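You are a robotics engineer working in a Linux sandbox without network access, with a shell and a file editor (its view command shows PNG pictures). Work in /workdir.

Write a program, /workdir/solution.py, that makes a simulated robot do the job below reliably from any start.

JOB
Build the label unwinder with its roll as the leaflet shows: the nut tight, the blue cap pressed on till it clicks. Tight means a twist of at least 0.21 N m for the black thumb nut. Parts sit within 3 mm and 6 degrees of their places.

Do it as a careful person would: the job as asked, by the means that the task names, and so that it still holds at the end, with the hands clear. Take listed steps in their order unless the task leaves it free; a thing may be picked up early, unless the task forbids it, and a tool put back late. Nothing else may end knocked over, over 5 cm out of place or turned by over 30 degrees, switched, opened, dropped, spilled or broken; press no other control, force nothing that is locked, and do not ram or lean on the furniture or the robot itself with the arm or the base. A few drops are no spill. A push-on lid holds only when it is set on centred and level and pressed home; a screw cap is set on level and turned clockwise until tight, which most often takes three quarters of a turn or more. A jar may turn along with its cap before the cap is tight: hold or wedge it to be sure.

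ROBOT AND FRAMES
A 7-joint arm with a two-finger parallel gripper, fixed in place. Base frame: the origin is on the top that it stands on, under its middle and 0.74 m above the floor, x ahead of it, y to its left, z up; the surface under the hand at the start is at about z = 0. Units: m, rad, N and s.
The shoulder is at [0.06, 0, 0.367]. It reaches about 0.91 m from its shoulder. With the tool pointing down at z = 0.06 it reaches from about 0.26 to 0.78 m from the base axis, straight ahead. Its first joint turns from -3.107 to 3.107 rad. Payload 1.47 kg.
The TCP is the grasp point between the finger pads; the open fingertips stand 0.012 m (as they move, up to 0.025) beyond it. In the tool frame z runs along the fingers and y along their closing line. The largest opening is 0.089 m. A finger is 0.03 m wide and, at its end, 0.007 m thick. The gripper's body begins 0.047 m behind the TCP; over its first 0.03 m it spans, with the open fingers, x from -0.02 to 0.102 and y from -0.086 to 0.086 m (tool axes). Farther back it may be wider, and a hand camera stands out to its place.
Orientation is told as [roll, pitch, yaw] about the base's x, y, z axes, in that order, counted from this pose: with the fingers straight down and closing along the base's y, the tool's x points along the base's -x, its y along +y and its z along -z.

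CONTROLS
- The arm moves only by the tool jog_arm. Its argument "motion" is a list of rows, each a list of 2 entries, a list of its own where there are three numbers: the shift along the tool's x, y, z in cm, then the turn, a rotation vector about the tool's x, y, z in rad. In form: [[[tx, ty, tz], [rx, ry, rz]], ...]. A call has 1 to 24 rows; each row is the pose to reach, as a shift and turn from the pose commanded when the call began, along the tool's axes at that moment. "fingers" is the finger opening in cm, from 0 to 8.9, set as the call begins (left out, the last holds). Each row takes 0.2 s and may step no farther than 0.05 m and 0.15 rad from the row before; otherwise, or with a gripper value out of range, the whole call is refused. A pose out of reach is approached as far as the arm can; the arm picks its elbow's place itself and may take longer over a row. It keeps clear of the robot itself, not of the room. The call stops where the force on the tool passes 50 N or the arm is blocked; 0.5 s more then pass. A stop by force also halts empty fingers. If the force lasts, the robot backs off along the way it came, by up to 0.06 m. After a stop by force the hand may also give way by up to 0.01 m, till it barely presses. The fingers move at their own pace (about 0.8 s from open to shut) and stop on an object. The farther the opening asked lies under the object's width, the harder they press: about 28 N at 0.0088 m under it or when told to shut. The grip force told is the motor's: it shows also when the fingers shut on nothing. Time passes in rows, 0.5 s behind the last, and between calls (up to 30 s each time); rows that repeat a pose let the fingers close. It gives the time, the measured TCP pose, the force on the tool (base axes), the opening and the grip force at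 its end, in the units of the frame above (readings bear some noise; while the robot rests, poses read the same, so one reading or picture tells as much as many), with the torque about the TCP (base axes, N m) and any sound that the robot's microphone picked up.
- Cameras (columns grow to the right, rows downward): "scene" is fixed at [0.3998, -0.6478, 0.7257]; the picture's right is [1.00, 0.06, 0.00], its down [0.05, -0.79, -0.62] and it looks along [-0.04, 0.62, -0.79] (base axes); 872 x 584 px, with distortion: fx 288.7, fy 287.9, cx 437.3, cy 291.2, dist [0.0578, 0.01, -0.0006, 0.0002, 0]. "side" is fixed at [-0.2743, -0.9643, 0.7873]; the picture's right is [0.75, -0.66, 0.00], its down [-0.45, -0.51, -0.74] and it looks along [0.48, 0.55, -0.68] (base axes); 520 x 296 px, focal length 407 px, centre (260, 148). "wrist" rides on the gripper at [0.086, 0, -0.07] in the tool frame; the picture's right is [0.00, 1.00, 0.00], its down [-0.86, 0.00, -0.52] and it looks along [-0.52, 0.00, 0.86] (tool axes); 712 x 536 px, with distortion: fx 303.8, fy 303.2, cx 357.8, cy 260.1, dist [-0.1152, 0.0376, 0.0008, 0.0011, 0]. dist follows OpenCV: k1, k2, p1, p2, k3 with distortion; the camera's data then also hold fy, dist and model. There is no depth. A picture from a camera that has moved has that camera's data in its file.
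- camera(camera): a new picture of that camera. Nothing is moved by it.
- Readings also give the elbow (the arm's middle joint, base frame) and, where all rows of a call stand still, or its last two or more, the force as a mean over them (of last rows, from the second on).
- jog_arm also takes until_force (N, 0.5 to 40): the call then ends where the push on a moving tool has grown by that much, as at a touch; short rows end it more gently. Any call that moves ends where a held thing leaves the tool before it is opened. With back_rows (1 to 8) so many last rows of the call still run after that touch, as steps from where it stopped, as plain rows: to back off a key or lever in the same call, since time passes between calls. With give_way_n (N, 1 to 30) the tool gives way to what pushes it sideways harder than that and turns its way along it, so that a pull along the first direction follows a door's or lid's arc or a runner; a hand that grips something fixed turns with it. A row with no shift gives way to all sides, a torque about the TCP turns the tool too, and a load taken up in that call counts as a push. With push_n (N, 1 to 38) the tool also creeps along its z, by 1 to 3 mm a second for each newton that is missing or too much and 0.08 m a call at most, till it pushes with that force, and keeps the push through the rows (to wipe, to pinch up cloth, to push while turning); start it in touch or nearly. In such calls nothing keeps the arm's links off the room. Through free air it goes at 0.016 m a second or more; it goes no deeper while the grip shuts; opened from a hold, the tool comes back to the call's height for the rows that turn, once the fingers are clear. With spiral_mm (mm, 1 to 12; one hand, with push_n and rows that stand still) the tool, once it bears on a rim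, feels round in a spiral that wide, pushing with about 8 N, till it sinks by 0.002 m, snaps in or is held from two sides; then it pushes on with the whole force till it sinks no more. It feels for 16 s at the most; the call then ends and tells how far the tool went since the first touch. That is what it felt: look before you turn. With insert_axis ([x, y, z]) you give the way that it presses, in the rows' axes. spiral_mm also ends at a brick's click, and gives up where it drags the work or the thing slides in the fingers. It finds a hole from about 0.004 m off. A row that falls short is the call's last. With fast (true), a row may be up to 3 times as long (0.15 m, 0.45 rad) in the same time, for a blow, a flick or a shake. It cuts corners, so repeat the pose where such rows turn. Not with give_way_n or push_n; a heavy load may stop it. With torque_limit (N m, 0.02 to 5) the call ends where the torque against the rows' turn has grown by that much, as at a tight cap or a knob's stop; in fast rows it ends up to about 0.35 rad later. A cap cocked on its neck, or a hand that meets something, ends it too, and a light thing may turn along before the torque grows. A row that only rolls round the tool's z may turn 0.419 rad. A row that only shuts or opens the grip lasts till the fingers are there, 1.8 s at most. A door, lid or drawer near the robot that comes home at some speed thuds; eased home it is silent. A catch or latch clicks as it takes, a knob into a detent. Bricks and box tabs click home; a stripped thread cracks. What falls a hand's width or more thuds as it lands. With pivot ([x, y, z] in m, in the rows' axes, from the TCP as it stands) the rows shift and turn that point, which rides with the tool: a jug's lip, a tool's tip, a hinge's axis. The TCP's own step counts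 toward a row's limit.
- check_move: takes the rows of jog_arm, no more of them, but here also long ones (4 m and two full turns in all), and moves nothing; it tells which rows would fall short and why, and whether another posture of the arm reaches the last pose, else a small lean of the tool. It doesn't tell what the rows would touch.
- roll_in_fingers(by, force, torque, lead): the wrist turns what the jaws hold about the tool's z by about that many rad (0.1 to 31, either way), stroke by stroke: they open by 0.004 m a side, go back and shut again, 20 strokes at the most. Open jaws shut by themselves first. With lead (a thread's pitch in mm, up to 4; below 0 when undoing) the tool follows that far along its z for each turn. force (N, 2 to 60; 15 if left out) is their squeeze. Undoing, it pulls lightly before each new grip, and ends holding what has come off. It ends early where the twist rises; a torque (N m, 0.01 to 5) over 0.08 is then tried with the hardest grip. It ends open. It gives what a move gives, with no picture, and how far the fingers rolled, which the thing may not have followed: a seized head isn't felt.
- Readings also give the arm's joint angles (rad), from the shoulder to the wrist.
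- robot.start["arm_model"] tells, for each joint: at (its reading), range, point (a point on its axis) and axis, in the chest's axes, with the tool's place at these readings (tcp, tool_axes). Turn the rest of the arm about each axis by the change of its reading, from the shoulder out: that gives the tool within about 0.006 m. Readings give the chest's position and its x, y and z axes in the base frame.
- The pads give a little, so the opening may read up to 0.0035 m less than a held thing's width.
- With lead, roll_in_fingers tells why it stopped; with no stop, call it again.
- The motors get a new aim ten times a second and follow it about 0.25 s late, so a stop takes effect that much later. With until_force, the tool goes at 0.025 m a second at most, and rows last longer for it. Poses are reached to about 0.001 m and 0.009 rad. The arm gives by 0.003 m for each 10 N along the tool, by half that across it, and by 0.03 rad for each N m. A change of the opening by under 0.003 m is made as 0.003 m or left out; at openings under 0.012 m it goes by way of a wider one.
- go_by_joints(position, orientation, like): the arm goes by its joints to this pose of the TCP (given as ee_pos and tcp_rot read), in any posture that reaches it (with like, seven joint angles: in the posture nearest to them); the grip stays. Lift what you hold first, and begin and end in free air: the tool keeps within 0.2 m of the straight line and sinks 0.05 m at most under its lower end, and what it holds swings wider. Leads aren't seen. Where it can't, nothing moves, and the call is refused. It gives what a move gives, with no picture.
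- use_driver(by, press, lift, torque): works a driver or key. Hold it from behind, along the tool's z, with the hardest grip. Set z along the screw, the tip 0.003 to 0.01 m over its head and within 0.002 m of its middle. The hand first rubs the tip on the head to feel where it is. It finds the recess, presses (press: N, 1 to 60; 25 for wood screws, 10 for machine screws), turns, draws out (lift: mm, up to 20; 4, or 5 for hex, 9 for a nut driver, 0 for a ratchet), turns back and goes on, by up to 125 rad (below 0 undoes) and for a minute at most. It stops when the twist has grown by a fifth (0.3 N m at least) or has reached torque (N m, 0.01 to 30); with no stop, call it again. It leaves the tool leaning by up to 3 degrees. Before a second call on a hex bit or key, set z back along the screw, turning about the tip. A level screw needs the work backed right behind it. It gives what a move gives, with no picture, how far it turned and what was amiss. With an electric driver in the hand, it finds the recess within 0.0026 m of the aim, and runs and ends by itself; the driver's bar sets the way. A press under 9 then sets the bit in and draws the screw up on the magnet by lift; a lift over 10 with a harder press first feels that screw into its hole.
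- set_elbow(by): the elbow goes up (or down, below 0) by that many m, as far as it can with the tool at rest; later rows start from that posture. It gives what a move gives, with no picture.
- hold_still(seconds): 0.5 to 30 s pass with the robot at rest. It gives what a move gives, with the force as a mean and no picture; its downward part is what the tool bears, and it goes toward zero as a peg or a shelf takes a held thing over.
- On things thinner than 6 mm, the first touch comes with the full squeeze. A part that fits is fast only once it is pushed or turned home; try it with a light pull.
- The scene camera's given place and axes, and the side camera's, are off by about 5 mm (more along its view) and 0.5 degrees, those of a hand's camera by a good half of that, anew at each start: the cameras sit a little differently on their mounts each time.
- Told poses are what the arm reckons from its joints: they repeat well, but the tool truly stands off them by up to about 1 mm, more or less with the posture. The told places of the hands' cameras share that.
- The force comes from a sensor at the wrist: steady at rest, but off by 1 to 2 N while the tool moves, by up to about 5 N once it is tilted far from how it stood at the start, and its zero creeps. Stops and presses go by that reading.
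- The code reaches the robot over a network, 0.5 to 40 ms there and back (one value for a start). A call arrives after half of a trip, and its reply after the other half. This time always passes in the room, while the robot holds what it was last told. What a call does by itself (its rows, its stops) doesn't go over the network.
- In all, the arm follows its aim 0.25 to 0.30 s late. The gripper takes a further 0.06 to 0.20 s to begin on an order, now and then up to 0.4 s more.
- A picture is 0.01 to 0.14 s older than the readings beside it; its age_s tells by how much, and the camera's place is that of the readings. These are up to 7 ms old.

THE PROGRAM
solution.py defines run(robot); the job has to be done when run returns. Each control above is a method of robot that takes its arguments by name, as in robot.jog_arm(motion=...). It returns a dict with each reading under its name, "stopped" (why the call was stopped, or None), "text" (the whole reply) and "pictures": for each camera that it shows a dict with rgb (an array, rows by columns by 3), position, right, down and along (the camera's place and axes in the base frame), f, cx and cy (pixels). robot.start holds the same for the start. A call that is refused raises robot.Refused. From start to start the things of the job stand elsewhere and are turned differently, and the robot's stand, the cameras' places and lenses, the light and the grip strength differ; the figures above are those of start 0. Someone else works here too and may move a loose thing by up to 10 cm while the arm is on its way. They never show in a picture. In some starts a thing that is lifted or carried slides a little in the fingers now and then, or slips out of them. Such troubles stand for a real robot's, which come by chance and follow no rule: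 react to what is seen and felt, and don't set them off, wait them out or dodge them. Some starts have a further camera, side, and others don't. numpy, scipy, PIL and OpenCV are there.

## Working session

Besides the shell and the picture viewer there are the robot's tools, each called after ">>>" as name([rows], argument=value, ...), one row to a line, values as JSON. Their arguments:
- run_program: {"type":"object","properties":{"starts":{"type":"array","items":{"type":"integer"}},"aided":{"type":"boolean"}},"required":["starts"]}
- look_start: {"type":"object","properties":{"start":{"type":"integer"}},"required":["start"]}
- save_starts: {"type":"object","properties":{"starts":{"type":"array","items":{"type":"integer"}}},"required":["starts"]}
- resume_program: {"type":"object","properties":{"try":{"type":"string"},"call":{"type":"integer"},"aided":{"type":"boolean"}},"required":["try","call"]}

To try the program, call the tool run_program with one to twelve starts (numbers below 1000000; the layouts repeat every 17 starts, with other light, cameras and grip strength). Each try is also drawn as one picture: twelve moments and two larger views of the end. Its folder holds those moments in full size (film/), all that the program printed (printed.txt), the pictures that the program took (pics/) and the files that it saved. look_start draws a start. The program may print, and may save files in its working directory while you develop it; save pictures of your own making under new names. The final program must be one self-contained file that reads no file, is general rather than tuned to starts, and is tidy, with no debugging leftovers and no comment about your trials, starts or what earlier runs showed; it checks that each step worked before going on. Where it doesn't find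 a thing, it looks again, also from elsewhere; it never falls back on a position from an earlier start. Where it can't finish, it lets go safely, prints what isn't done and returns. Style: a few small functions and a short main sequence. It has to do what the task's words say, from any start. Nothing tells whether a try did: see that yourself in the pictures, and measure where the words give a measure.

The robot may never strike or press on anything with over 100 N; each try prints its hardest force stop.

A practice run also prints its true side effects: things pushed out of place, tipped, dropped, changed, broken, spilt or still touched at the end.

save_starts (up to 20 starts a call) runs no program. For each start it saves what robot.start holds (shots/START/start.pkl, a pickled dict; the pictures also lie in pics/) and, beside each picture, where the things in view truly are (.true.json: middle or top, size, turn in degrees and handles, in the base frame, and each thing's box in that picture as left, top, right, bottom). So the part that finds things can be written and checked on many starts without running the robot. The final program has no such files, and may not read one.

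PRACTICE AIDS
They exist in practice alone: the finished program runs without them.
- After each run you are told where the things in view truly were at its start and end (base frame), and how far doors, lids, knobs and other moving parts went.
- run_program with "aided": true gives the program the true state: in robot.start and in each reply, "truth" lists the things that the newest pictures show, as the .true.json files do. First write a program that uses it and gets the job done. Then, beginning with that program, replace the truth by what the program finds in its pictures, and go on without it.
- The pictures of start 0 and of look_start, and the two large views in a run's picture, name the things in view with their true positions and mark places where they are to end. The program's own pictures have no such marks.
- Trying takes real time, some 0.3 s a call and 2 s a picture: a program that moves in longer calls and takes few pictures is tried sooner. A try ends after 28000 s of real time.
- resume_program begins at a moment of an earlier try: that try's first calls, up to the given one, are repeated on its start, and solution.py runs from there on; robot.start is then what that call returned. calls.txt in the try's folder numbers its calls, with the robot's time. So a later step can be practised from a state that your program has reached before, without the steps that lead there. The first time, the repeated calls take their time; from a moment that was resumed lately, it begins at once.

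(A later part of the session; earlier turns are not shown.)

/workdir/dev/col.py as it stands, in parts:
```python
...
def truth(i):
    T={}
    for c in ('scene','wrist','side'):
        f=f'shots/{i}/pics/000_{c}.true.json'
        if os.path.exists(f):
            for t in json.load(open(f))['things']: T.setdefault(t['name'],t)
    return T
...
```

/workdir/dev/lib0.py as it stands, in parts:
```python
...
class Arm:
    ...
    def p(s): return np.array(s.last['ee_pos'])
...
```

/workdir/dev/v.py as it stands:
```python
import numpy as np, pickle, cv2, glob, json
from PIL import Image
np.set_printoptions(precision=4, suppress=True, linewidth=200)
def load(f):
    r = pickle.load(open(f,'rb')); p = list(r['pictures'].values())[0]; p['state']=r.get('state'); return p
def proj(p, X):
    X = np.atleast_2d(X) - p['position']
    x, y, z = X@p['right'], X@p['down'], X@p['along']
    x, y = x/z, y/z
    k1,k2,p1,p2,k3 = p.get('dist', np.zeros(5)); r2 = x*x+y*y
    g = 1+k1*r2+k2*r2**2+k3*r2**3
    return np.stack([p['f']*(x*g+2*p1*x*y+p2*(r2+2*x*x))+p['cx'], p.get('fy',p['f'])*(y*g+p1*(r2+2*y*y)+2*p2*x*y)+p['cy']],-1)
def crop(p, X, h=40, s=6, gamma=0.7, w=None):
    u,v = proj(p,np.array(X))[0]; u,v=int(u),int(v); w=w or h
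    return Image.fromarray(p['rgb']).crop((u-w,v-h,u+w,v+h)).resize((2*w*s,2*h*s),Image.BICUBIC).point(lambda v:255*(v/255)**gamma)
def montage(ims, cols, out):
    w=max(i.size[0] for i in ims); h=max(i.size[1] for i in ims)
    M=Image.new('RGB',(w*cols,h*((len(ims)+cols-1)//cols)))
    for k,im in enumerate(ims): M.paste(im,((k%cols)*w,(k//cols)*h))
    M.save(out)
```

```bash
mkdir -p /workdir/src; cd /workdir; cat > src/a_head.py <<'EOF'
"""Builds the label unwinder: bush, platter, roll, flange, brake ring and thumb nut go on the
tall spindle, guide spool and end cap on the short post.

Parts are found by colour and footprint, measured by fitting their outlines to the hand camera's
pictures, and threaded on under force control. Every step is checked and tried again if it failed.
Lengths are in m; a pose is a 4 x 4 matrix in the robot's base frame.
"""
from dataclasses import dataclass
from itertools import product

import cv2
import numpy as np
from scipy import ndimage
from scipy.optimize import least_squares
from scipy.spatial.transform import Rotation


class Trouble(Exception):
    """A step did not work."""


# ---------------------------------------------------------------- the things of the job

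@dataclass(frozen=True)
class Post:
    offset: float       # from the plate's middle, along its length
    radius: float
    top: float


@dataclass(frozen=True)
class Part:
    name: str
    colour: str
    shape: tuple        # coaxial cylinders (radius, from, to), from the part's foot up
    bore: float         # radius of the hole in its top
    width: float        # across, where the fingers take it
    tips: float         # height of the fingertips over its foot when it is held
    post: Post
    seat: float         # height of its foot over the bench when it is in place

    @property
    def radius(self):
        return max(r for r, _, _ in self.shape)

    @property
    def height(self):
        return self.shape[-1][2]


PLATE = np.array([0.2, 0.12, 0.014])
PLATE_ROUNDING = 0.003
SPINDLE = Post(-0.035, 0.004, 0.110)
SHORT_POST = Post(0.075, 0.003, 0.085)
COLLAR = (0.008, 0.014, 0.022)

BUSH = Part("green bush", "green", ((0.012, 0, 0.012),), 0.0042, 0.024, 0.002, SPINDLE, 0.014)
PLATTER = Part("grey platter", "light", ((0.045, 0, 0.003), (0.012, 0.003, 0.028)),
               0.0042, 0.024, 0.013, SPINDLE, 0.026)
ROLL = Part("label roll", "light", ((0.029, 0, 0.040),), 0.0127, 0.058, 0.018, SPINDLE, 0.029)
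FLANGE = Part("orange flange", "orange", ((0.012, 0, 0.008), (0.04, 0.008, 0.012), (0.015, 0.012, 0.026)),
              0.0042, 0.030, 0.0145, SPINDLE, 0.061)
RING = Part("red brake ring", "red", ((0.015, 0, 0.010),), 0.0042, 0.030, 0.002, SPINDLE, 0.087)
NUT = Part("black thumb nut", "dark", ((0.010, 0, 0.016), (0.0155, 0.016, 0.028)),
           0, 0.031, 0.013, SPINDLE, 0.0972)
SPOOL = Part("guide spool", "light", ((0.013, 0, 0.003), (0.010, 0.003, 0.049), (0.013, 0.049, 0.052)),
             0.0032, 0.026, 0.036, SHORT_POST, 0.022)
CAP = Part("blue end cap", "blue", ((0.009, 0, 0.0145),), 0, 0.018, 0.003, SHORT_POST, 0.0755)
PARTS = (BUSH, PLATTER, ROLL, FLANGE, RING, NUT, SPOOL, CAP)


# ---------------------------------------------------------------- geometry

UP = np.array([0.0, 0.0, 1.0])
TOOL_DOWN = np.diag([-1.0, 1.0, -1.0])


def make_pose(position, axes=np.eye(3)):
    pose = np.eye(4)
    pose[:3, :3], pose[:3, 3] = axes, position
    return pose


def turn(vector):
    return Rotation.from_rotvec(vector).as_matrix()


def apply(pose, points):
    return np.asarray(points) @ pose[:3, :3].T + pose[:3, 3]


def shifted(pose, by):
    return make_pose(pose[:3, 3] + by, pose[:3, :3])


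def tool_pose(position, yaw, lean=0.0):
    """Fingers down, turned by yaw; a positive lean lowers the camera's side."""
    return make_pose(position, turn(yaw * UP) @ turn([0, -lean, 0]) @ TOOL_DOWN)


def wrap(angle):
    return (angle + np.pi) % (2 * np.pi) - np.pi


def circle(radius, z, count):
    angle = np.linspace(0, 2 * np.pi, count, endpoint=False)
    return np.c_[radius * np.cos(angle), radius * np.sin(angle), np.full(count, z)]


def fingertip_reach(opening):
    """How far the fingertips stand beyond the TCP; they swing on links."""
    return float(np.interp(opening, [0, 0.018, 0.031, 0.045, 0.058, 0.07, 0.089],
                           [0.0246, 0.0253, 0.025, 0.0238, 0.0218, 0.0188, 0.0125]))


def finger_boxes(opening):
    """Boxes (low corner, high corner) in the tool frame that hold the fingers and their links."""
    y, z = opening / 2, fingertip_reach(opening)
    one_side = (([-0.015, y, z - 0.02], [0.015, y + 0.008, z]),
                ([-0.016, y, z - 0.045], [0.016, y + 0.018, z - 0.02]),
                ([-0.02, y + 0.002, z - 0.058], [0.02, y + 0.03, z - 0.04]),
                ([-0.02, 0.02, -0.07], [0.02, max(y + 0.042, 0.062), z - 0.055]))
    return [np.array(box) * [1, side, 1] for box in one_side for side in (1, -1)]
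EOF
cat > src/b_vision.py <<'EOF'


# ---------------------------------------------------------------- pictures

def colour_features(rgb):
    """Warmth, greenness and brightness of each pixel, as logarithms relative to the bench's wood."""
    log = np.log(cv2.GaussianBlur(rgb.astype(np.float32), (0, 0), 0.8) + 4)
    red, blue = log[..., 0] - log[..., 1], log[..., 2] - log[..., 1]
    features = np.dstack([red - blue, -red - blue, log.mean(2)])
    brown = (red - blue > 0.25) & (red > 0) & (red < 0.42) & (blue < -0.1) & (blue > -0.65) & (features[..., 2] > 3.3)
    wood = np.median(features[brown], 0) if brown.sum() > 2000 else np.array([0.43, 0.15, 4.5])
    return np.moveaxis(features - wood, 2, 0)


def colour_masks(rgb):
    warm, green, bright = colour_features(rgb)
    neutral = (warm < -0.24) & (warm > -1.05) & (np.abs(green + 0.08) < 0.28)
    return {"wood": (warm > -0.24) & (warm < 0.36) & (np.abs(green) < 0.2),
            "green": green > 0.4,
            "red": (green < -0.45) & (warm > 0.05),
            "orange": (warm > 0.36) & (green > -0.45),
            "blue": (warm < -0.95) & (green > -0.6),
            "light": neutral & (bright > -0.45),
            "dark": neutral & (bright < -0.35),
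            "plate": neutral & (warm < -0.45) & (bright < 0.15)}


class View:
    """A picture with its camera. For the hand camera, mount holds the small errors of its seat."""

    def __init__(self, picture, mount=np.zeros(6), tool=None, opening=None):
        axes = np.column_stack([picture[k] for k in ("right", "down", "along")])
        self.told = make_pose(picture["position"], Rotation.from_matrix(axes).as_matrix())
        self.focal = np.array([picture["f"], picture.get("fy", picture["f"])])
        self.centre = np.array([picture["cx"], picture["cy"]])
        self.dist = picture.get("dist", np.zeros(5))
        self.mount, self.tool, self.opening = mount, tool, opening
        self.image = cv2.GaussianBlur(picture["rgb"].astype(np.float32), (0, 0), 0.7)
        self.masks = colour_masks(picture["rgb"])
        self.masks["picture"] = np.ones(self.image.shape[:2], bool)
        self.masks["seen"] = self.masks["picture"] if tool is None else ~self.hand_mask()

    @property
    def pose(self):
        return self.told @ make_pose(self.mount[:3], turn(self.mount[3:]))

    def project(self, points):
        local = apply(np.linalg.inv(self.pose), points)
        x, y = (local[..., k] / np.maximum(local[..., 2], 1e-4) for k in (0, 1))
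        k1, k2, p1, p2, k3 = self.dist
        r2 = np.minimum(x * x + y * y, 4)
        radial = 1 + r2 * (k1 + r2 * (k2 + r2 * k3))
        bent = np.stack([x * radial + 2 * p1 * x * y + p2 * (r2 + 2 * x * x),
                         y * radial + 2 * p2 * x * y + p1 * (r2 + 2 * y * y)], -1)
        return np.where(local[..., 2:] > 0.01, bent * self.focal + self.centre, -1e3)

    def hull_mask(self, point_sets, grow=0):
        """The pixels covered by some convex bodies, each given by points."""
        mask = np.zeros(self.image.shape[:2], np.uint8)
        for points in point_sets:
            pixels = self.project(points)
            if np.abs(pixels).max() < 5e3 and pixels.min() > -1e3:
                cv2.fillConvexPoly(mask, cv2.convexHull(np.round(pixels).astype(np.int32)), 1)
        return cv2.dilate(mask, np.ones((2 * grow + 1,) * 2, np.uint8)) > 0

    def hand_mask(self):
        corners = [apply(self.tool, list(product(*box.T))) for box in finger_boxes(self.opening)]
        mask = self.hull_mask(corners, grow=9)
        mask[int(0.86 * len(mask)):] = True
        return mask

    def sample(self, mask, pixels):
        """A mask's values at some pixels; False outside the picture."""
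        mask = self.masks[mask] if isinstance(mask, str) else mask
        column, row = np.moveaxis(np.round(np.clip(pixels, -9, 1e4)).astype(int), -1, 0)
        inside = (column >= 0) & (column < mask.shape[1]) & (row >= 0) & (row < mask.shape[0])
        return inside & mask[row * inside, column * inside]


# ---------------------------------------------------------------- finding things on the bench

CELL = 0.003


class Floor:
    """A square of the bench seen from above, put together from several views."""

    def __init__(self, views, middle, half):
        steps = np.arange(-half, half, CELL)
        self.xy = np.stack(np.meshgrid(middle[0] + steps, middle[1] + steps, indexing="ij"), -1)
        self.views, self.pixels = views, {}

    def at(self, view, mask, z):
        key = (view, round(z / 0.006))
        if key not in self.pixels:
            points = np.dstack([self.xy, np.full(self.xy.shape[:2], 0.006 * key[1])])
            self.pixels[key] = view.project(points).astype(np.float32)
        return view.sample(mask, self.pixels[key])

    def evidence(self, colour, low, high):
        """Per cell: the share of views where that span of heights has the colour, and where it has wood."""
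        seen, full, clear = np.zeros((3, *self.xy.shape[:2]), np.float32)
        for view in self.views:
            both = self.at(view, "seen", low) & self.at(view, "seen", high)
            seen += both
            full += both & self.at(view, colour, low) & self.at(view, colour, high)
            clear += both & (self.at(view, "wood", low) | self.at(view, "wood", high))
        return full / np.maximum(seen, 1), np.minimum(1, 1.5 * clear / np.maximum(seen, 1))

    def best(self, colour, low, high, footprints):
        """Score, place and index of the footprint that is best filled with the colour and ringed by wood."""
        full, clear = self.evidence(colour, low, high)
        found = []
        for index, depth in enumerate(footprints):
            inner, ring = (k.astype(np.float32) for k in (depth > 0.001, (depth < -0.002) & (depth > -0.008)))
            score = cv2.filter2D(full, -1, inner / inner.sum()) * cv2.filter2D(clear, -1, ring / ring.sum())
            score = cv2.GaussianBlur(score, (0, 0), 0.6)
            cell = np.unravel_index(score.argmax(), score.shape)
            found.append((float(score[cell]), self.xy[cell], index))
        return max(found, key=lambda f: f[0])


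def kernel_cells(half):
    steps = CELL * np.arange(-int(half / CELL) - 4, int(half / CELL) + 5)
    return np.stack(np.meshgrid(steps, steps, indexing="ij"), -1)


def disc(radius):
    """A footprint: how deep inside it each cell lies."""
    return radius - np.linalg.norm(kernel_cells(radius), axis=-1)


def rectangle(size, yaw):
    local = kernel_cells(np.hypot(*size) / 2) @ turn(yaw * UP)[:2, :2]
    return (np.array(size) / 2 - np.abs(local)).min(-1)


def spot_part(floor, part):
    """Score and rough pose of a part that stands on the bench."""
    widest = [c for c in part.shape if c[0] == part.radius]
    score, xy, _ = floor.best(part.colour, widest[0][1], widest[-1][2], [disc(part.radius)])
    return score, make_pose([*xy, 0])


def spot_plate(floor):
    """Score and rough pose of the base plate, up to half a turn."""
    yaws = np.arange(0, np.pi, np.pi / 45)
    score, xy, index = floor.best("plate", 0.008, PLATE[2], [rectangle(PLATE[:2], yaw) for yaw in yaws])
    return score, make_pose([*xy, 0], turn(yaws[index] * UP))
EOF
cat > dev/t3.py <<'EOF'
import sys,os,time; sys.path.insert(0,'dev')
from v import *
from col import truth
exec(open('src/a_head.py').read()+open('src/b_vision.py').read())
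NAME={p.name:p.name for p in PARTS}; NAME['label roll']='narrow label roll'
for i in sorted(int(x) for x in os.listdir('shots')):
    s=pickle.load(open(f'shots/{i}/start.pkl','rb')); T=truth(i%17); t0=time.time()
    tool=make_pose(s['ee_pos'],Rotation.from_euler('xyz',s['tcp_rot']).as_matrix()@TOOL_DOWN)
    vs={c:View(p,tool=tool if c=='wrist' else None,opening=s['width']) for c,p in s['pictures'].items()}
    out=''
    for sel in (['scene'],):
        fl=Floor([vs[c] for c in sel],[0.3,0],0.95)
        for n,(sc,P) in [('unwinder base',spot_plate(fl))]+[(NAME[p.name],spot_part(fl,p)) for p in PARTS]:
            e=np.linalg.norm(P[:2,3]-T[n]['centre'][:2]); out+=f' {sc:.2f}'+(' ' if e<0.03 else '!')
        out+=' |'
    print(i,out,round(time.time()-t0,1))
    if i in (0,5,8,12):
        ims=[]
        for c in ('wrist','scene'):
            v=vs[c]; im=np.zeros(v.image.shape,np.uint8)
            for k,col in (('wood',(120,90,50)),('light',(230,230,230)),('dark',(70,70,90)),('green',(0,200,0)),('red',(255,0,0)),('orange',(255,140,0)),('blue',(0,0,255))): im[v.masks[k]]=col
            im[~v.masks['seen']]=(0.5*v.image[~v.masks['seen']]+[60,0,60]).astype(np.uint8); ims.append(Image.fromarray(im))
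        globals().setdefault('ALL',[]).extend(ims)
montage([im.resize((480,350)) for im in ALL],4,'pics/a.png')
EOF
python3 dev/t3.py
```

```text
0  0.84  0.83  0.80  0.65  0.38! 0.75  0.78  0.82  0.59  | 2.2
1  0.91  0.80  0.86  0.64  0.87  0.76  0.87  0.92  0.61  | 2.2
2  0.92  0.87  0.91  0.75  0.91  0.87  0.77  0.85  0.73  | 2.1
3  0.88  0.82  0.84  0.75  0.90  0.77  0.69  0.92  0.78  | 2.1
4  0.88  0.74  0.85  0.66! 0.93  0.87  0.52! 0.80  0.56  | 2.1
5  0.89  0.85  0.83  0.66  0.90  0.85  0.87  0.93  0.87  | 2.1
6  0.82  0.86  0.70  0.62  0.93  0.89  0.89  0.77  0.79  | 2.2
7  0.86  0.75  0.82  0.78  0.83  0.57  0.63  0.86  0.31! | 2.1
8  0.79  0.69  0.82  0.67  0.93  0.87  0.90  0.84  0.66  | 2.1
9  0.82  0.76  0.80  0.74  0.81  0.50  0.74  0.78  0.38! | 2.1
10  0.88  0.85  0.84  0.65! 0.94  0.87  0.75  0.66! 0.64  | 2.1
11  0.88  0.84  0.83  0.63  0.90  0.84  0.90  0.92  0.78  | 2.1
12  0.81  0.85  0.87  0.61  0.88  0.82  0.84  0.90  0.83  | 2.1
13  0.85  0.88  0.78  0.69! 0.89  0.87  0.78  0.75  0.79  | 2.1
14  0.84  0.77  0.84  0.63  0.91  0.78  0.78  0.90  0.46  | 2.0
15  0.91  0.86  0.92  0.80  0.94  0.74  0.87  0.92  0.49  | 1.9
16  0.87  0.79  0.76  0.62  0.93  0.79  0.89  0.88  0.64  | 1.9
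17  0.85  0.85  0.78  0.62  0.92  0.84  0.84  0.88  0.72  | 2.0
18  0.89  0.89  0.77  0.65  0.94  0.86  0.73  0.85  0.70  | 2.0
19  0.90  0.82  0.83  0.68  0.78  0.80  0.69  0.66! 0.68  | 2.0
20  0.85  0.81  0.87  0.69! 0.89  0.73  0.75  0.90  0.58  | 1.9
21  0.89  0.84  0.89  0.61  0.35! 0.88  0.87  0.91  0.62  | 1.9
22  0.93  0.81  0.86  0.65  0.90  0.80  0.72  0.91  0.73  | 1.9
23  0.87  0.79  0.81  0.60  0.86  0.82  0.87  0.91  0.78  | 1.9
24  0.84  0.86  0.78  0.69  0.85  0.68  0.73  0.90  0.41  | 1.9
25  0.84  0.78  0.83  0.63  0.89  0.88  0.92  0.74  0.68  | 1.9
26  0.82  0.86  0.70  0.58  0.89  0.88  0.89  0.92  0.78  | 1.9
27  0.75  0.76  0.78  0.69! 0.88  0.52  0.72  0.91  0.41! | 1.9
28  0.85  0.76  0.85  0.58  0.95  0.83  0.91  0.83  0.72  | 1.8
29  0.88  0.83  0.89  0.63  0.86  0.68  0.79  0.86  0.71  | 1.8
30  0.83  0.83  0.85  0.66! 0.90  0.76  0.74  0.75  0.48  | 1.8
31  0.87  0.84  0.87  0.65  0.92  0.79  0.79  0.93  0.56  | 1.8
32  0.86  0.75  0.91  0.59  0.89  0.81  0.84  0.90  0.66  | 1.8
33  0.83  0.80  0.78  0.63  0.82  0.81  0.81  0.92  0.64  | 1.8
37  0.86  0.82  0.84  0.70  0.91  0.81  0.88  0.90  0.71  | 1.9
38  0.83  0.64  0.84  0.63  0.90  0.79  0.57! 0.82  0.48  | 1.9
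49  0.94  0.85  0.93  0.66  0.93  0.79  0.88  0.92  0.70  | 1.9
```

View /workdir/pics/a.png

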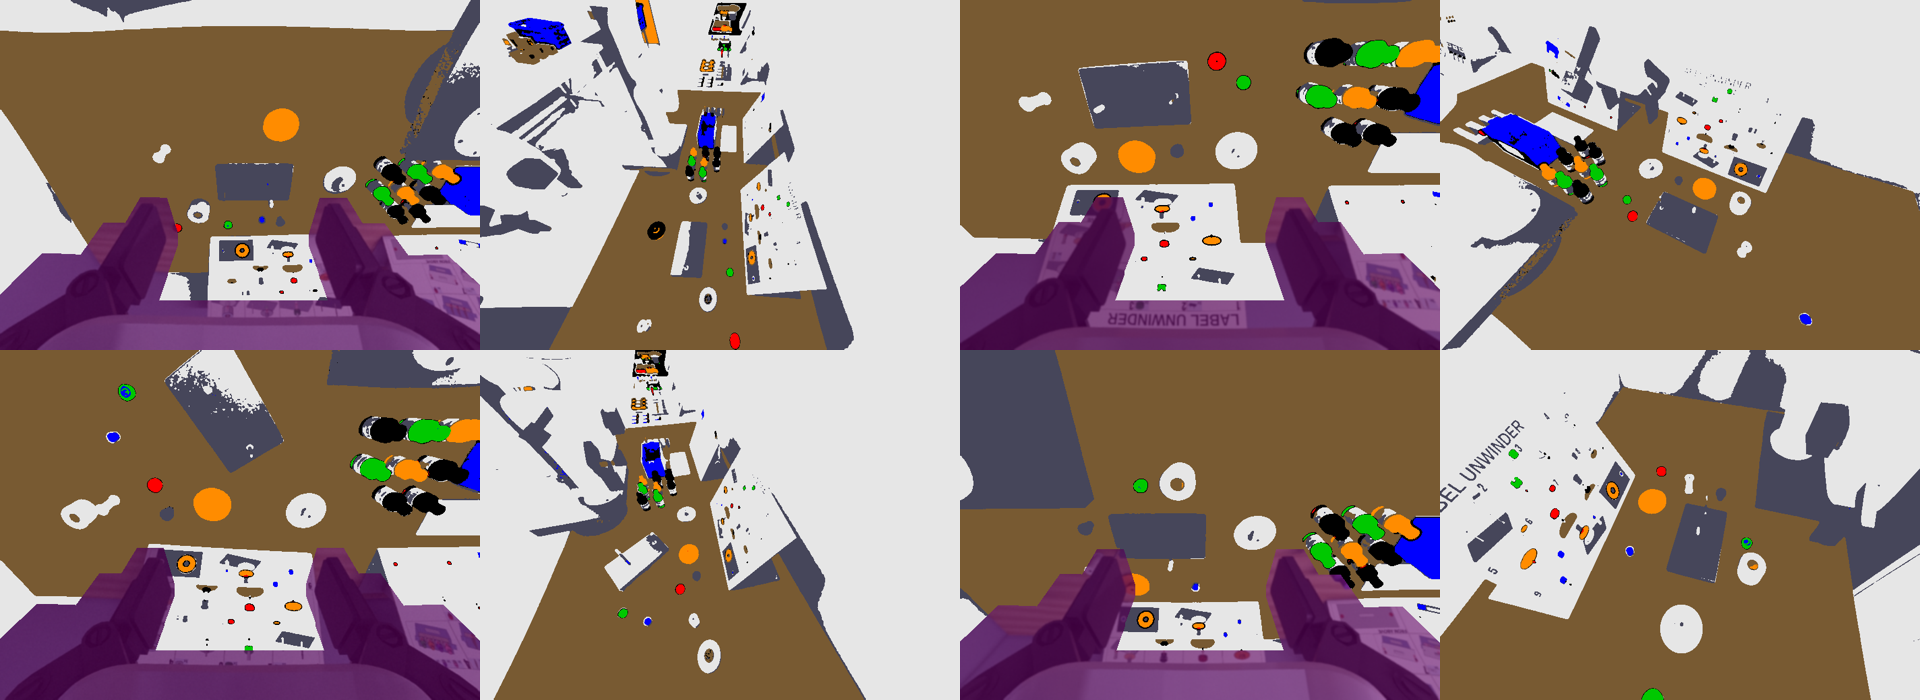

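```bash
cd /workdir; ls -la . src dev runs; cat src/a_head.py
```

```text
.:
total 40
drwxr-xr-x  8 agent agent 4096 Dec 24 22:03 .
drwxr-xr-x 22 root  root  4096 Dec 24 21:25 ..
drwxr-xr-x  2 agent agent 4096 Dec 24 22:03 dev
drwxr-xr-x  2 agent agent 4096 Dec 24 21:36 pics
drwxr-xr-x  6 agent agent 4096 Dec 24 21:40 runs
drwxr-xr-x 39 agent agent 4096 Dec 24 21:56 shots
-rw-r--r--  1 agent agent 4795 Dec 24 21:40 solution.py
drwxr-xr-x  2 agent agent 4096 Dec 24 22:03 src
drwxr-xr-x  3 agent agent 4096 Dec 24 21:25 start0

dev:
total 40
drwxr-xr-x 2 agent agent 4096 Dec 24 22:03 .
drwxr-xr-x 8 agent agent 4096 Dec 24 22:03 ..
-rw-r--r-- 1 agent agent 2277 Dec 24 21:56 col.py
-rw-r--r-- 1 agent agent 2826 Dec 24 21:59 fit0.py
-rw-r--r-- 1 agent agent 1906 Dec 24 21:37 lib0.py
-rw-r--r-- 1 agent agent  916 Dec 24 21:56 ped.py
-rw-r--r-- 1 agent agent 2241 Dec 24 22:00 t1.py
-rw-r--r-- 1 agent agent 1828 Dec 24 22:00 t2.py
-rw-r--r-- 1 agent agent 1483 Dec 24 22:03 t3.py
-rw-r--r-- 1 agent agent 1083 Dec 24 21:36 v.py

runs:
total 24
drwxr-xr-x 6 agent agent 4096 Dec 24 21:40 .
drwxr-xr-x 8 agent agent 4096 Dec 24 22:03 ..
drwxr-xr-x 4 agent agent 4096 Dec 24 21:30 002_start0
drwxr-xr-x 4 agent agent 4096 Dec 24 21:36 003_start0
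drwxr-xr-x 4 agent agent 4096 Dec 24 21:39 004_start0
drwxr-xr-x 4 agent agent 4096 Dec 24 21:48 005_start0

src:
total 24
drwxr-xr-x 2 agent agent 4096 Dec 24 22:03 .
drwxr-xr-x 8 agent agent 4096 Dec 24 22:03 ..
-rw-r--r-- 1 agent agent 4508 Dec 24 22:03 a_head.py
-rw-r--r-- 1 agent agent 7170 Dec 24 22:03 b_vision.py
"""Builds the label unwinder: bush, platter, roll, flange, brake ring and thumb nut go on the
tall spindle, guide spool and end cap on the short post.

Parts are found by colour and footprint, measured by fitting their outlines to the hand camera's
pictures, and threaded on under force control. Every step is checked and tried again if it failed.
Lengths are in m; a pose is a 4 x 4 matrix in the robot's base frame.
"""
from dataclasses import dataclass
from itertools import product

import cv2
import numpy as np
from scipy import ndimage
from scipy.optimize import least_squares
from scipy.spatial.transform import Rotation


class Trouble(Exception):
    """A step did not work."""


# ---------------------------------------------------------------- the things of the job

@dataclass(frozen=True)
class Post:
    offset: float       # from the plate's middle, along its length
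    radius: float
    top: float


@dataclass(frozen=True)
class Part:
    name: str
    colour: str
    shape: tuple        # coaxial cylinders (radius, from, to), from the part's foot up
    bore: float         # radius of the hole in its top
    width: float        # across, where the fingers take it
    tips: float         # height of the fingertips over its foot when it is held
    post: Post
    seat: float         # height of its foot over the bench when it is in place

    @property
    def radius(self):
        return max(r for r, _, _ in self.shape)

    @property
    def height(self):
        return self.shape[-1][2]


PLATE = np.array([0.2, 0.12, 0.014])
PLATE_ROUNDING = 0.003
SPINDLE = Post(-0.035, 0.004, 0.110)
SHORT_POST = Post(0.075, 0.003, 0.085)
COLLAR = (0.008, 0.014, 0.022)

BUSH = Part("green bush", "green", ((0.012, 0, 0.012),), 0.0042, 0.024, 0.002, SPINDLE, 0.014)
PLATTER = Part("grey platter", "light", ((0.045, 0, 0.003), (0.012, 0.003, 0.028)),
               0.0042, 0.024, 0.013, SPINDLE, 0.026)
ROLL = Part("label roll", "light", ((0.029, 0, 0.040),), 0.0127, 0.058, 0.018, SPINDLE, 0.029)
FLANGE = Part("orange flange", "orange", ((0.012, 0, 0.008), (0.04, 0.008, 0.012), (0.015, 0.012, 0.026)),
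              0.0042, 0.030, 0.0145, SPINDLE, 0.061)
RING = Part("red brake ring", "red", ((0.015, 0, 0.010),), 0.0042, 0.030, 0.002, SPINDLE, 0.087)
NUT = Part("black thumb nut", "dark", ((0.010, 0, 0.016), (0.0155, 0.016, 0.028)),
           0, 0.031, 0.013, SPINDLE, 0.0972)
SPOOL = Part("guide spool", "light", ((0.013, 0, 0.003), (0.010, 0.003, 0.049), (0.013, 0.049, 0.052)),
             0.0032, 0.026, 0.036, SHORT_POST, 0.022)
CAP = Part("blue end cap", "blue", ((0.009, 0, 0.0145),), 0, 0.018, 0.003, SHORT_POST, 0.0755)
PARTS = (BUSH, PLATTER, ROLL, FLANGE, RING, NUT, SPOOL, CAP)


# ---------------------------------------------------------------- geometry

UP = np.array([0.0, 0.0, 1.0])
TOOL_DOWN = np.diag([-1.0, 1.0, -1.0])


def make_pose(position, axes=np.eye(3)):
    pose = np.eye(4)
    pose[:3, :3], pose[:3, 3] = axes, position
    return pose


def turn(vector):
    return Rotation.from_rotvec(vector).as_matrix()


def apply(pose, points):
    return np.asarray(points) @ pose[:3, :3].T + pose[:3, 3]


def shifted(pose, by):
    return make_pose(pose[:3, 3] + by, pose[:3, :3])


def tool_pose(position, yaw, lean=0.0):
    """Fingers down, turned by yaw; a positive lean lowers the camera's side."""
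    return make_pose(position, turn(yaw * UP) @ turn([0, -lean, 0]) @ TOOL_DOWN)


def wrap(angle):
    return (angle + np.pi) % (2 * np.pi) - np.pi


def circle(radius, z, count):
    angle = np.linspace(0, 2 * np.pi, count, endpoint=False)
    return np.c_[radius * np.cos(angle), radius * np.sin(angle), np.full(count, z)]


def fingertip_reach(opening):
    """How far the fingertips stand beyond the TCP; they swing on links."""
    return float(np.interp(opening, [0, 0.018, 0.031, 0.045, 0.058, 0.07, 0.089],
                           [0.0246, 0.0253, 0.025, 0.0238, 0.0218, 0.0188, 0.0125]))


def finger_boxes(opening):
    """Boxes (low corner, high corner) in the tool frame that hold the fingers and their links."""
    y, z = opening / 2, fingertip_reach(opening)
    one_side = (([-0.015, y, z - 0.02], [0.015, y + 0.008, z]),
                ([-0.016, y, z - 0.045], [0.016, y + 0.018, z - 0.02]),
                ([-0.02, y + 0.002, z - 0.058], [0.02, y + 0.03, z - 0.04]),
                ([-0.02, 0.02, -0.07], [0.02, max(y + 0.042, 0.062), z - 0.055]))
    return [np.array(box) * [1, side, 1] for box in one_side for side in (1, -1)]
```

```bash
cd /workdir; cat src/b_vision.py; cat dev/lib0.py
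```

```text
# ---------------------------------------------------------------- pictures

def colour_features(rgb):
    """Warmth, greenness and brightness of each pixel, as logarithms relative to the bench's wood."""
    log = np.log(cv2.GaussianBlur(rgb.astype(np.float32), (0, 0), 0.8) + 4)
    red, blue = log[..., 0] - log[..., 1], log[..., 2] - log[..., 1]
    features = np.dstack([red - blue, -red - blue, log.mean(2)])
    brown = (red - blue > 0.25) & (red > 0) & (red < 0.42) & (blue < -0.1) & (blue > -0.65) & (features[..., 2] > 3.3)
    wood = np.median(features[brown], 0) if brown.sum() > 2000 else np.array([0.43, 0.15, 4.5])
    return np.moveaxis(features - wood, 2, 0)


def colour_masks(rgb):
    warm, green, bright = colour_features(rgb)
    neutral = (warm < -0.24) & (warm > -1.05) & (np.abs(green + 0.08) < 0.28)
    return {"wood": (warm > -0.24) & (warm < 0.36) & (np.abs(green) < 0.2),
            "green": green > 0.4,
            "red": (green < -0.45) & (warm > 0.05),
            "orange": (warm > 0.36) & (green > -0.45),
            "blue": (warm < -0.95) & (green > -0.6),
            "light": neutral & (bright > -0.45),
            "dark": neutral & (bright < -0.35),
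            "plate": neutral & (warm < -0.45) & (bright < 0.15)}


class View:
    """A picture with its camera. For the hand camera, mount holds the small errors of its seat."""

    def __init__(self, picture, mount=np.zeros(6), tool=None, opening=None):
        axes = np.column_stack([picture[k] for k in ("right", "down", "along")])
        self.told = make_pose(picture["position"], Rotation.from_matrix(axes).as_matrix())
        self.focal = np.array([picture["f"], picture.get("fy", picture["f"])])
        self.centre = np.array([picture["cx"], picture["cy"]])
        self.dist = picture.get("dist", np.zeros(5))
        self.mount, self.tool, self.opening = mount, tool, opening
        self.image = cv2.GaussianBlur(picture["rgb"].astype(np.float32), (0, 0), 0.7)
        self.masks = colour_masks(picture["rgb"])
        self.masks["picture"] = np.ones(self.image.shape[:2], bool)
        self.masks["seen"] = self.masks["picture"] if tool is None else ~self.hand_mask()

    @property
    def pose(self):
        return self.told @ make_pose(self.mount[:3], turn(self.mount[3:]))

    def project(self, points):
        local = apply(np.linalg.inv(self.pose), points)
        x, y = (local[..., k] / np.maximum(local[..., 2], 1e-4) for k in (0, 1))
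        k1, k2, p1, p2, k3 = self.dist
        r2 = np.minimum(x * x + y * y, 4)
        radial = 1 + r2 * (k1 + r2 * (k2 + r2 * k3))
        bent = np.stack([x * radial + 2 * p1 * x * y + p2 * (r2 + 2 * x * x),
                         y * radial + 2 * p2 * x * y + p1 * (r2 + 2 * y * y)], -1)
        return np.where(local[..., 2:] > 0.01, bent * self.focal + self.centre, -1e3)

    def hull_mask(self, point_sets, grow=0):
        """The pixels covered by some convex bodies, each given by points."""
        mask = np.zeros(self.image.shape[:2], np.uint8)
        for points in point_sets:
            pixels = self.project(points)
            if np.abs(pixels).max() < 5e3 and pixels.min() > -1e3:
                cv2.fillConvexPoly(mask, cv2.convexHull(np.round(pixels).astype(np.int32)), 1)
        return cv2.dilate(mask, np.ones((2 * grow + 1,) * 2, np.uint8)) > 0

    def hand_mask(self):
        corners = [apply(self.tool, list(product(*box.T))) for box in finger_boxes(self.opening)]
        mask = self.hull_mask(corners, grow=9)
        mask[int(0.86 * len(mask)):] = True
        return mask

    def sample(self, mask, pixels):
        """A mask's values at some pixels; False outside the picture."""
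        mask = self.masks[mask] if isinstance(mask, str) else mask
        column, row = np.moveaxis(np.round(np.clip(pixels, -9, 1e4)).astype(int), -1, 0)
        inside = (column >= 0) & (column < mask.shape[1]) & (row >= 0) & (row < mask.shape[0])
        return inside & mask[row * inside, column * inside]


# ---------------------------------------------------------------- finding things on the bench

CELL = 0.003


class Floor:
    """A square of the bench seen from above, put together from several views."""

    def __init__(self, views, middle, half):
        steps = np.arange(-half, half, CELL)
        self.xy = np.stack(np.meshgrid(middle[0] + steps, middle[1] + steps, indexing="ij"), -1)
        self.views, self.pixels = views, {}

    def at(self, view, mask, z):
        key = (view, round(z / 0.006))
        if key not in self.pixels:
            points = np.dstack([self.xy, np.full(self.xy.shape[:2], 0.006 * key[1])])
            self.pixels[key] = view.project(points).astype(np.float32)
        return view.sample(mask, self.pixels[key])

    def evidence(self, colour, low, high):
        """Per cell: the share of views where that span of heights has the colour, and where it has wood."""
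        seen, full, clear = np.zeros((3, *self.xy.shape[:2]), np.float32)
        for view in self.views:
            both = self.at(view, "seen", low) & self.at(view, "seen", high)
            seen += both
            full += both & self.at(view, colour, low) & self.at(view, colour, high)
            clear += both & (self.at(view, "wood", low) | self.at(view, "wood", high))
        return full / np.maximum(seen, 1), np.minimum(1, 1.5 * clear / np.maximum(seen, 1))

    def best(self, colour, low, high, footprints):
        """Score, place and index of the footprint that is best filled with the colour and ringed by wood."""
        full, clear = self.evidence(colour, low, high)
        found = []
        for index, depth in enumerate(footprints):
            inner, ring = (k.astype(np.float32) for k in (depth > 0.001, (depth < -0.002) & (depth > -0.008)))
            score = cv2.filter2D(full, -1, inner / inner.sum()) * cv2.filter2D(clear, -1, ring / ring.sum())
            score = cv2.GaussianBlur(score, (0, 0), 0.6)
            cell = np.unravel_index(score.argmax(), score.shape)
            found.append((float(score[cell]), self.xy[cell], index))
        return max(found, key=lambda f: f[0])


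def kernel_cells(half):
    steps = CELL * np.arange(-int(half / CELL) - 4, int(half / CELL) + 5)
    return np.stack(np.meshgrid(steps, steps, indexing="ij"), -1)


def disc(radius):
    """A footprint: how deep inside it each cell lies."""
    return radius - np.linalg.norm(kernel_cells(radius), axis=-1)


def rectangle(size, yaw):
    local = kernel_cells(np.hypot(*size) / 2) @ turn(yaw * UP)[:2, :2]
    return (np.array(size) / 2 - np.abs(local)).min(-1)


def spot_part(floor, part):
    """Score and rough pose of a part that stands on the bench."""
    widest = [c for c in part.shape if c[0] == part.radius]
    score, xy, _ = floor.best(part.colour, widest[0][1], widest[-1][2], [disc(part.radius)])
    return score, make_pose([*xy, 0])


def spot_plate(floor):
    """Score and rough pose of the base plate, up to half a turn."""
    yaws = np.arange(0, np.pi, np.pi / 45)
    score, xy, index = floor.best("plate", 0.008, PLATE[2], [rectangle(PLATE[:2], yaw) for yaw in yaws])
    return score, make_pose([*xy, 0], turn(yaws[index] * UP))
import numpy as np, pickle, time
from scipy.spatial.transform import Rotation as Rot
from PIL import Image
np.set_printoptions(precision=4, suppress=True, linewidth=200)
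R0 = np.diag([-1.0, 1.0, -1.0])
def Rof(rpy): return Rot.from_euler('xyz', rpy).as_matrix() @ R0
STILL = [[0,0,0],[0,0,0]]
class Arm:
    def __init__(s, robot):
        s.r = robot; s.last = robot.start
    @property
    def p(s): return np.array(s.last['ee_pos'])
    @property
    def R(s): return Rof(s.last['tcp_rot'])
    def show(s, tag=''):
        l = s.last
        std = ('clock','ee_pos','tcp_rot','wrist_force','torque','width','grip_force','joint angles','elbow','joints allow','chest')
        extra = [x[:230] for x in l['text'].split('\n') if not x.startswith(std+('stopped in','mean force'))]
        print(tag, l['clock'], l['ee_pos'], l['tcp_rot'], 'F', l['wrist_force'], 'T', l['torque'], 'w', l['width'], l['grip_force'], (l['stopped'] or '')[:50], extra or '')
    def jog(s, **k):
        s.last = s.r.jog_arm(**k); return s.last
    def grip(s, cm, n=3): return s.jog(motion=[STILL]*n, fingers=cm)
    def move(s, p, R=None, step=0.045, **k):
        p = np.array(p, float)
        for _ in range(6):
            p0, Rc = s.p, s.R
            Rt = Rc if R is None else R
            d = Rc.T @ (p - p0); rv = Rot.from_matrix(Rc.T @ Rt).as_rotvec()
            n = int(max(1, np.ceil(np.linalg.norm(d) / step), np.ceil(np.linalg.norm(rv) / 0.14)))
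            m = min(n, 24)
            rows = [[list(map(float, d * 100 * (i + 1) / n)), list(map(float, rv * (i + 1) / n))] for i in range(m)]
            s.jog(motion=rows, **k)
            if m == n or s.last['stopped']: break
        return s.last
    def snap(s, name, cam='wrist'):
        r = s.r.camera(camera=cam)
        r['state'] = {k: v for k, v in s.last.items() if k != 'pictures'}
        pickle.dump(r, open(name + '.pkl', 'wb'))
        return r
```

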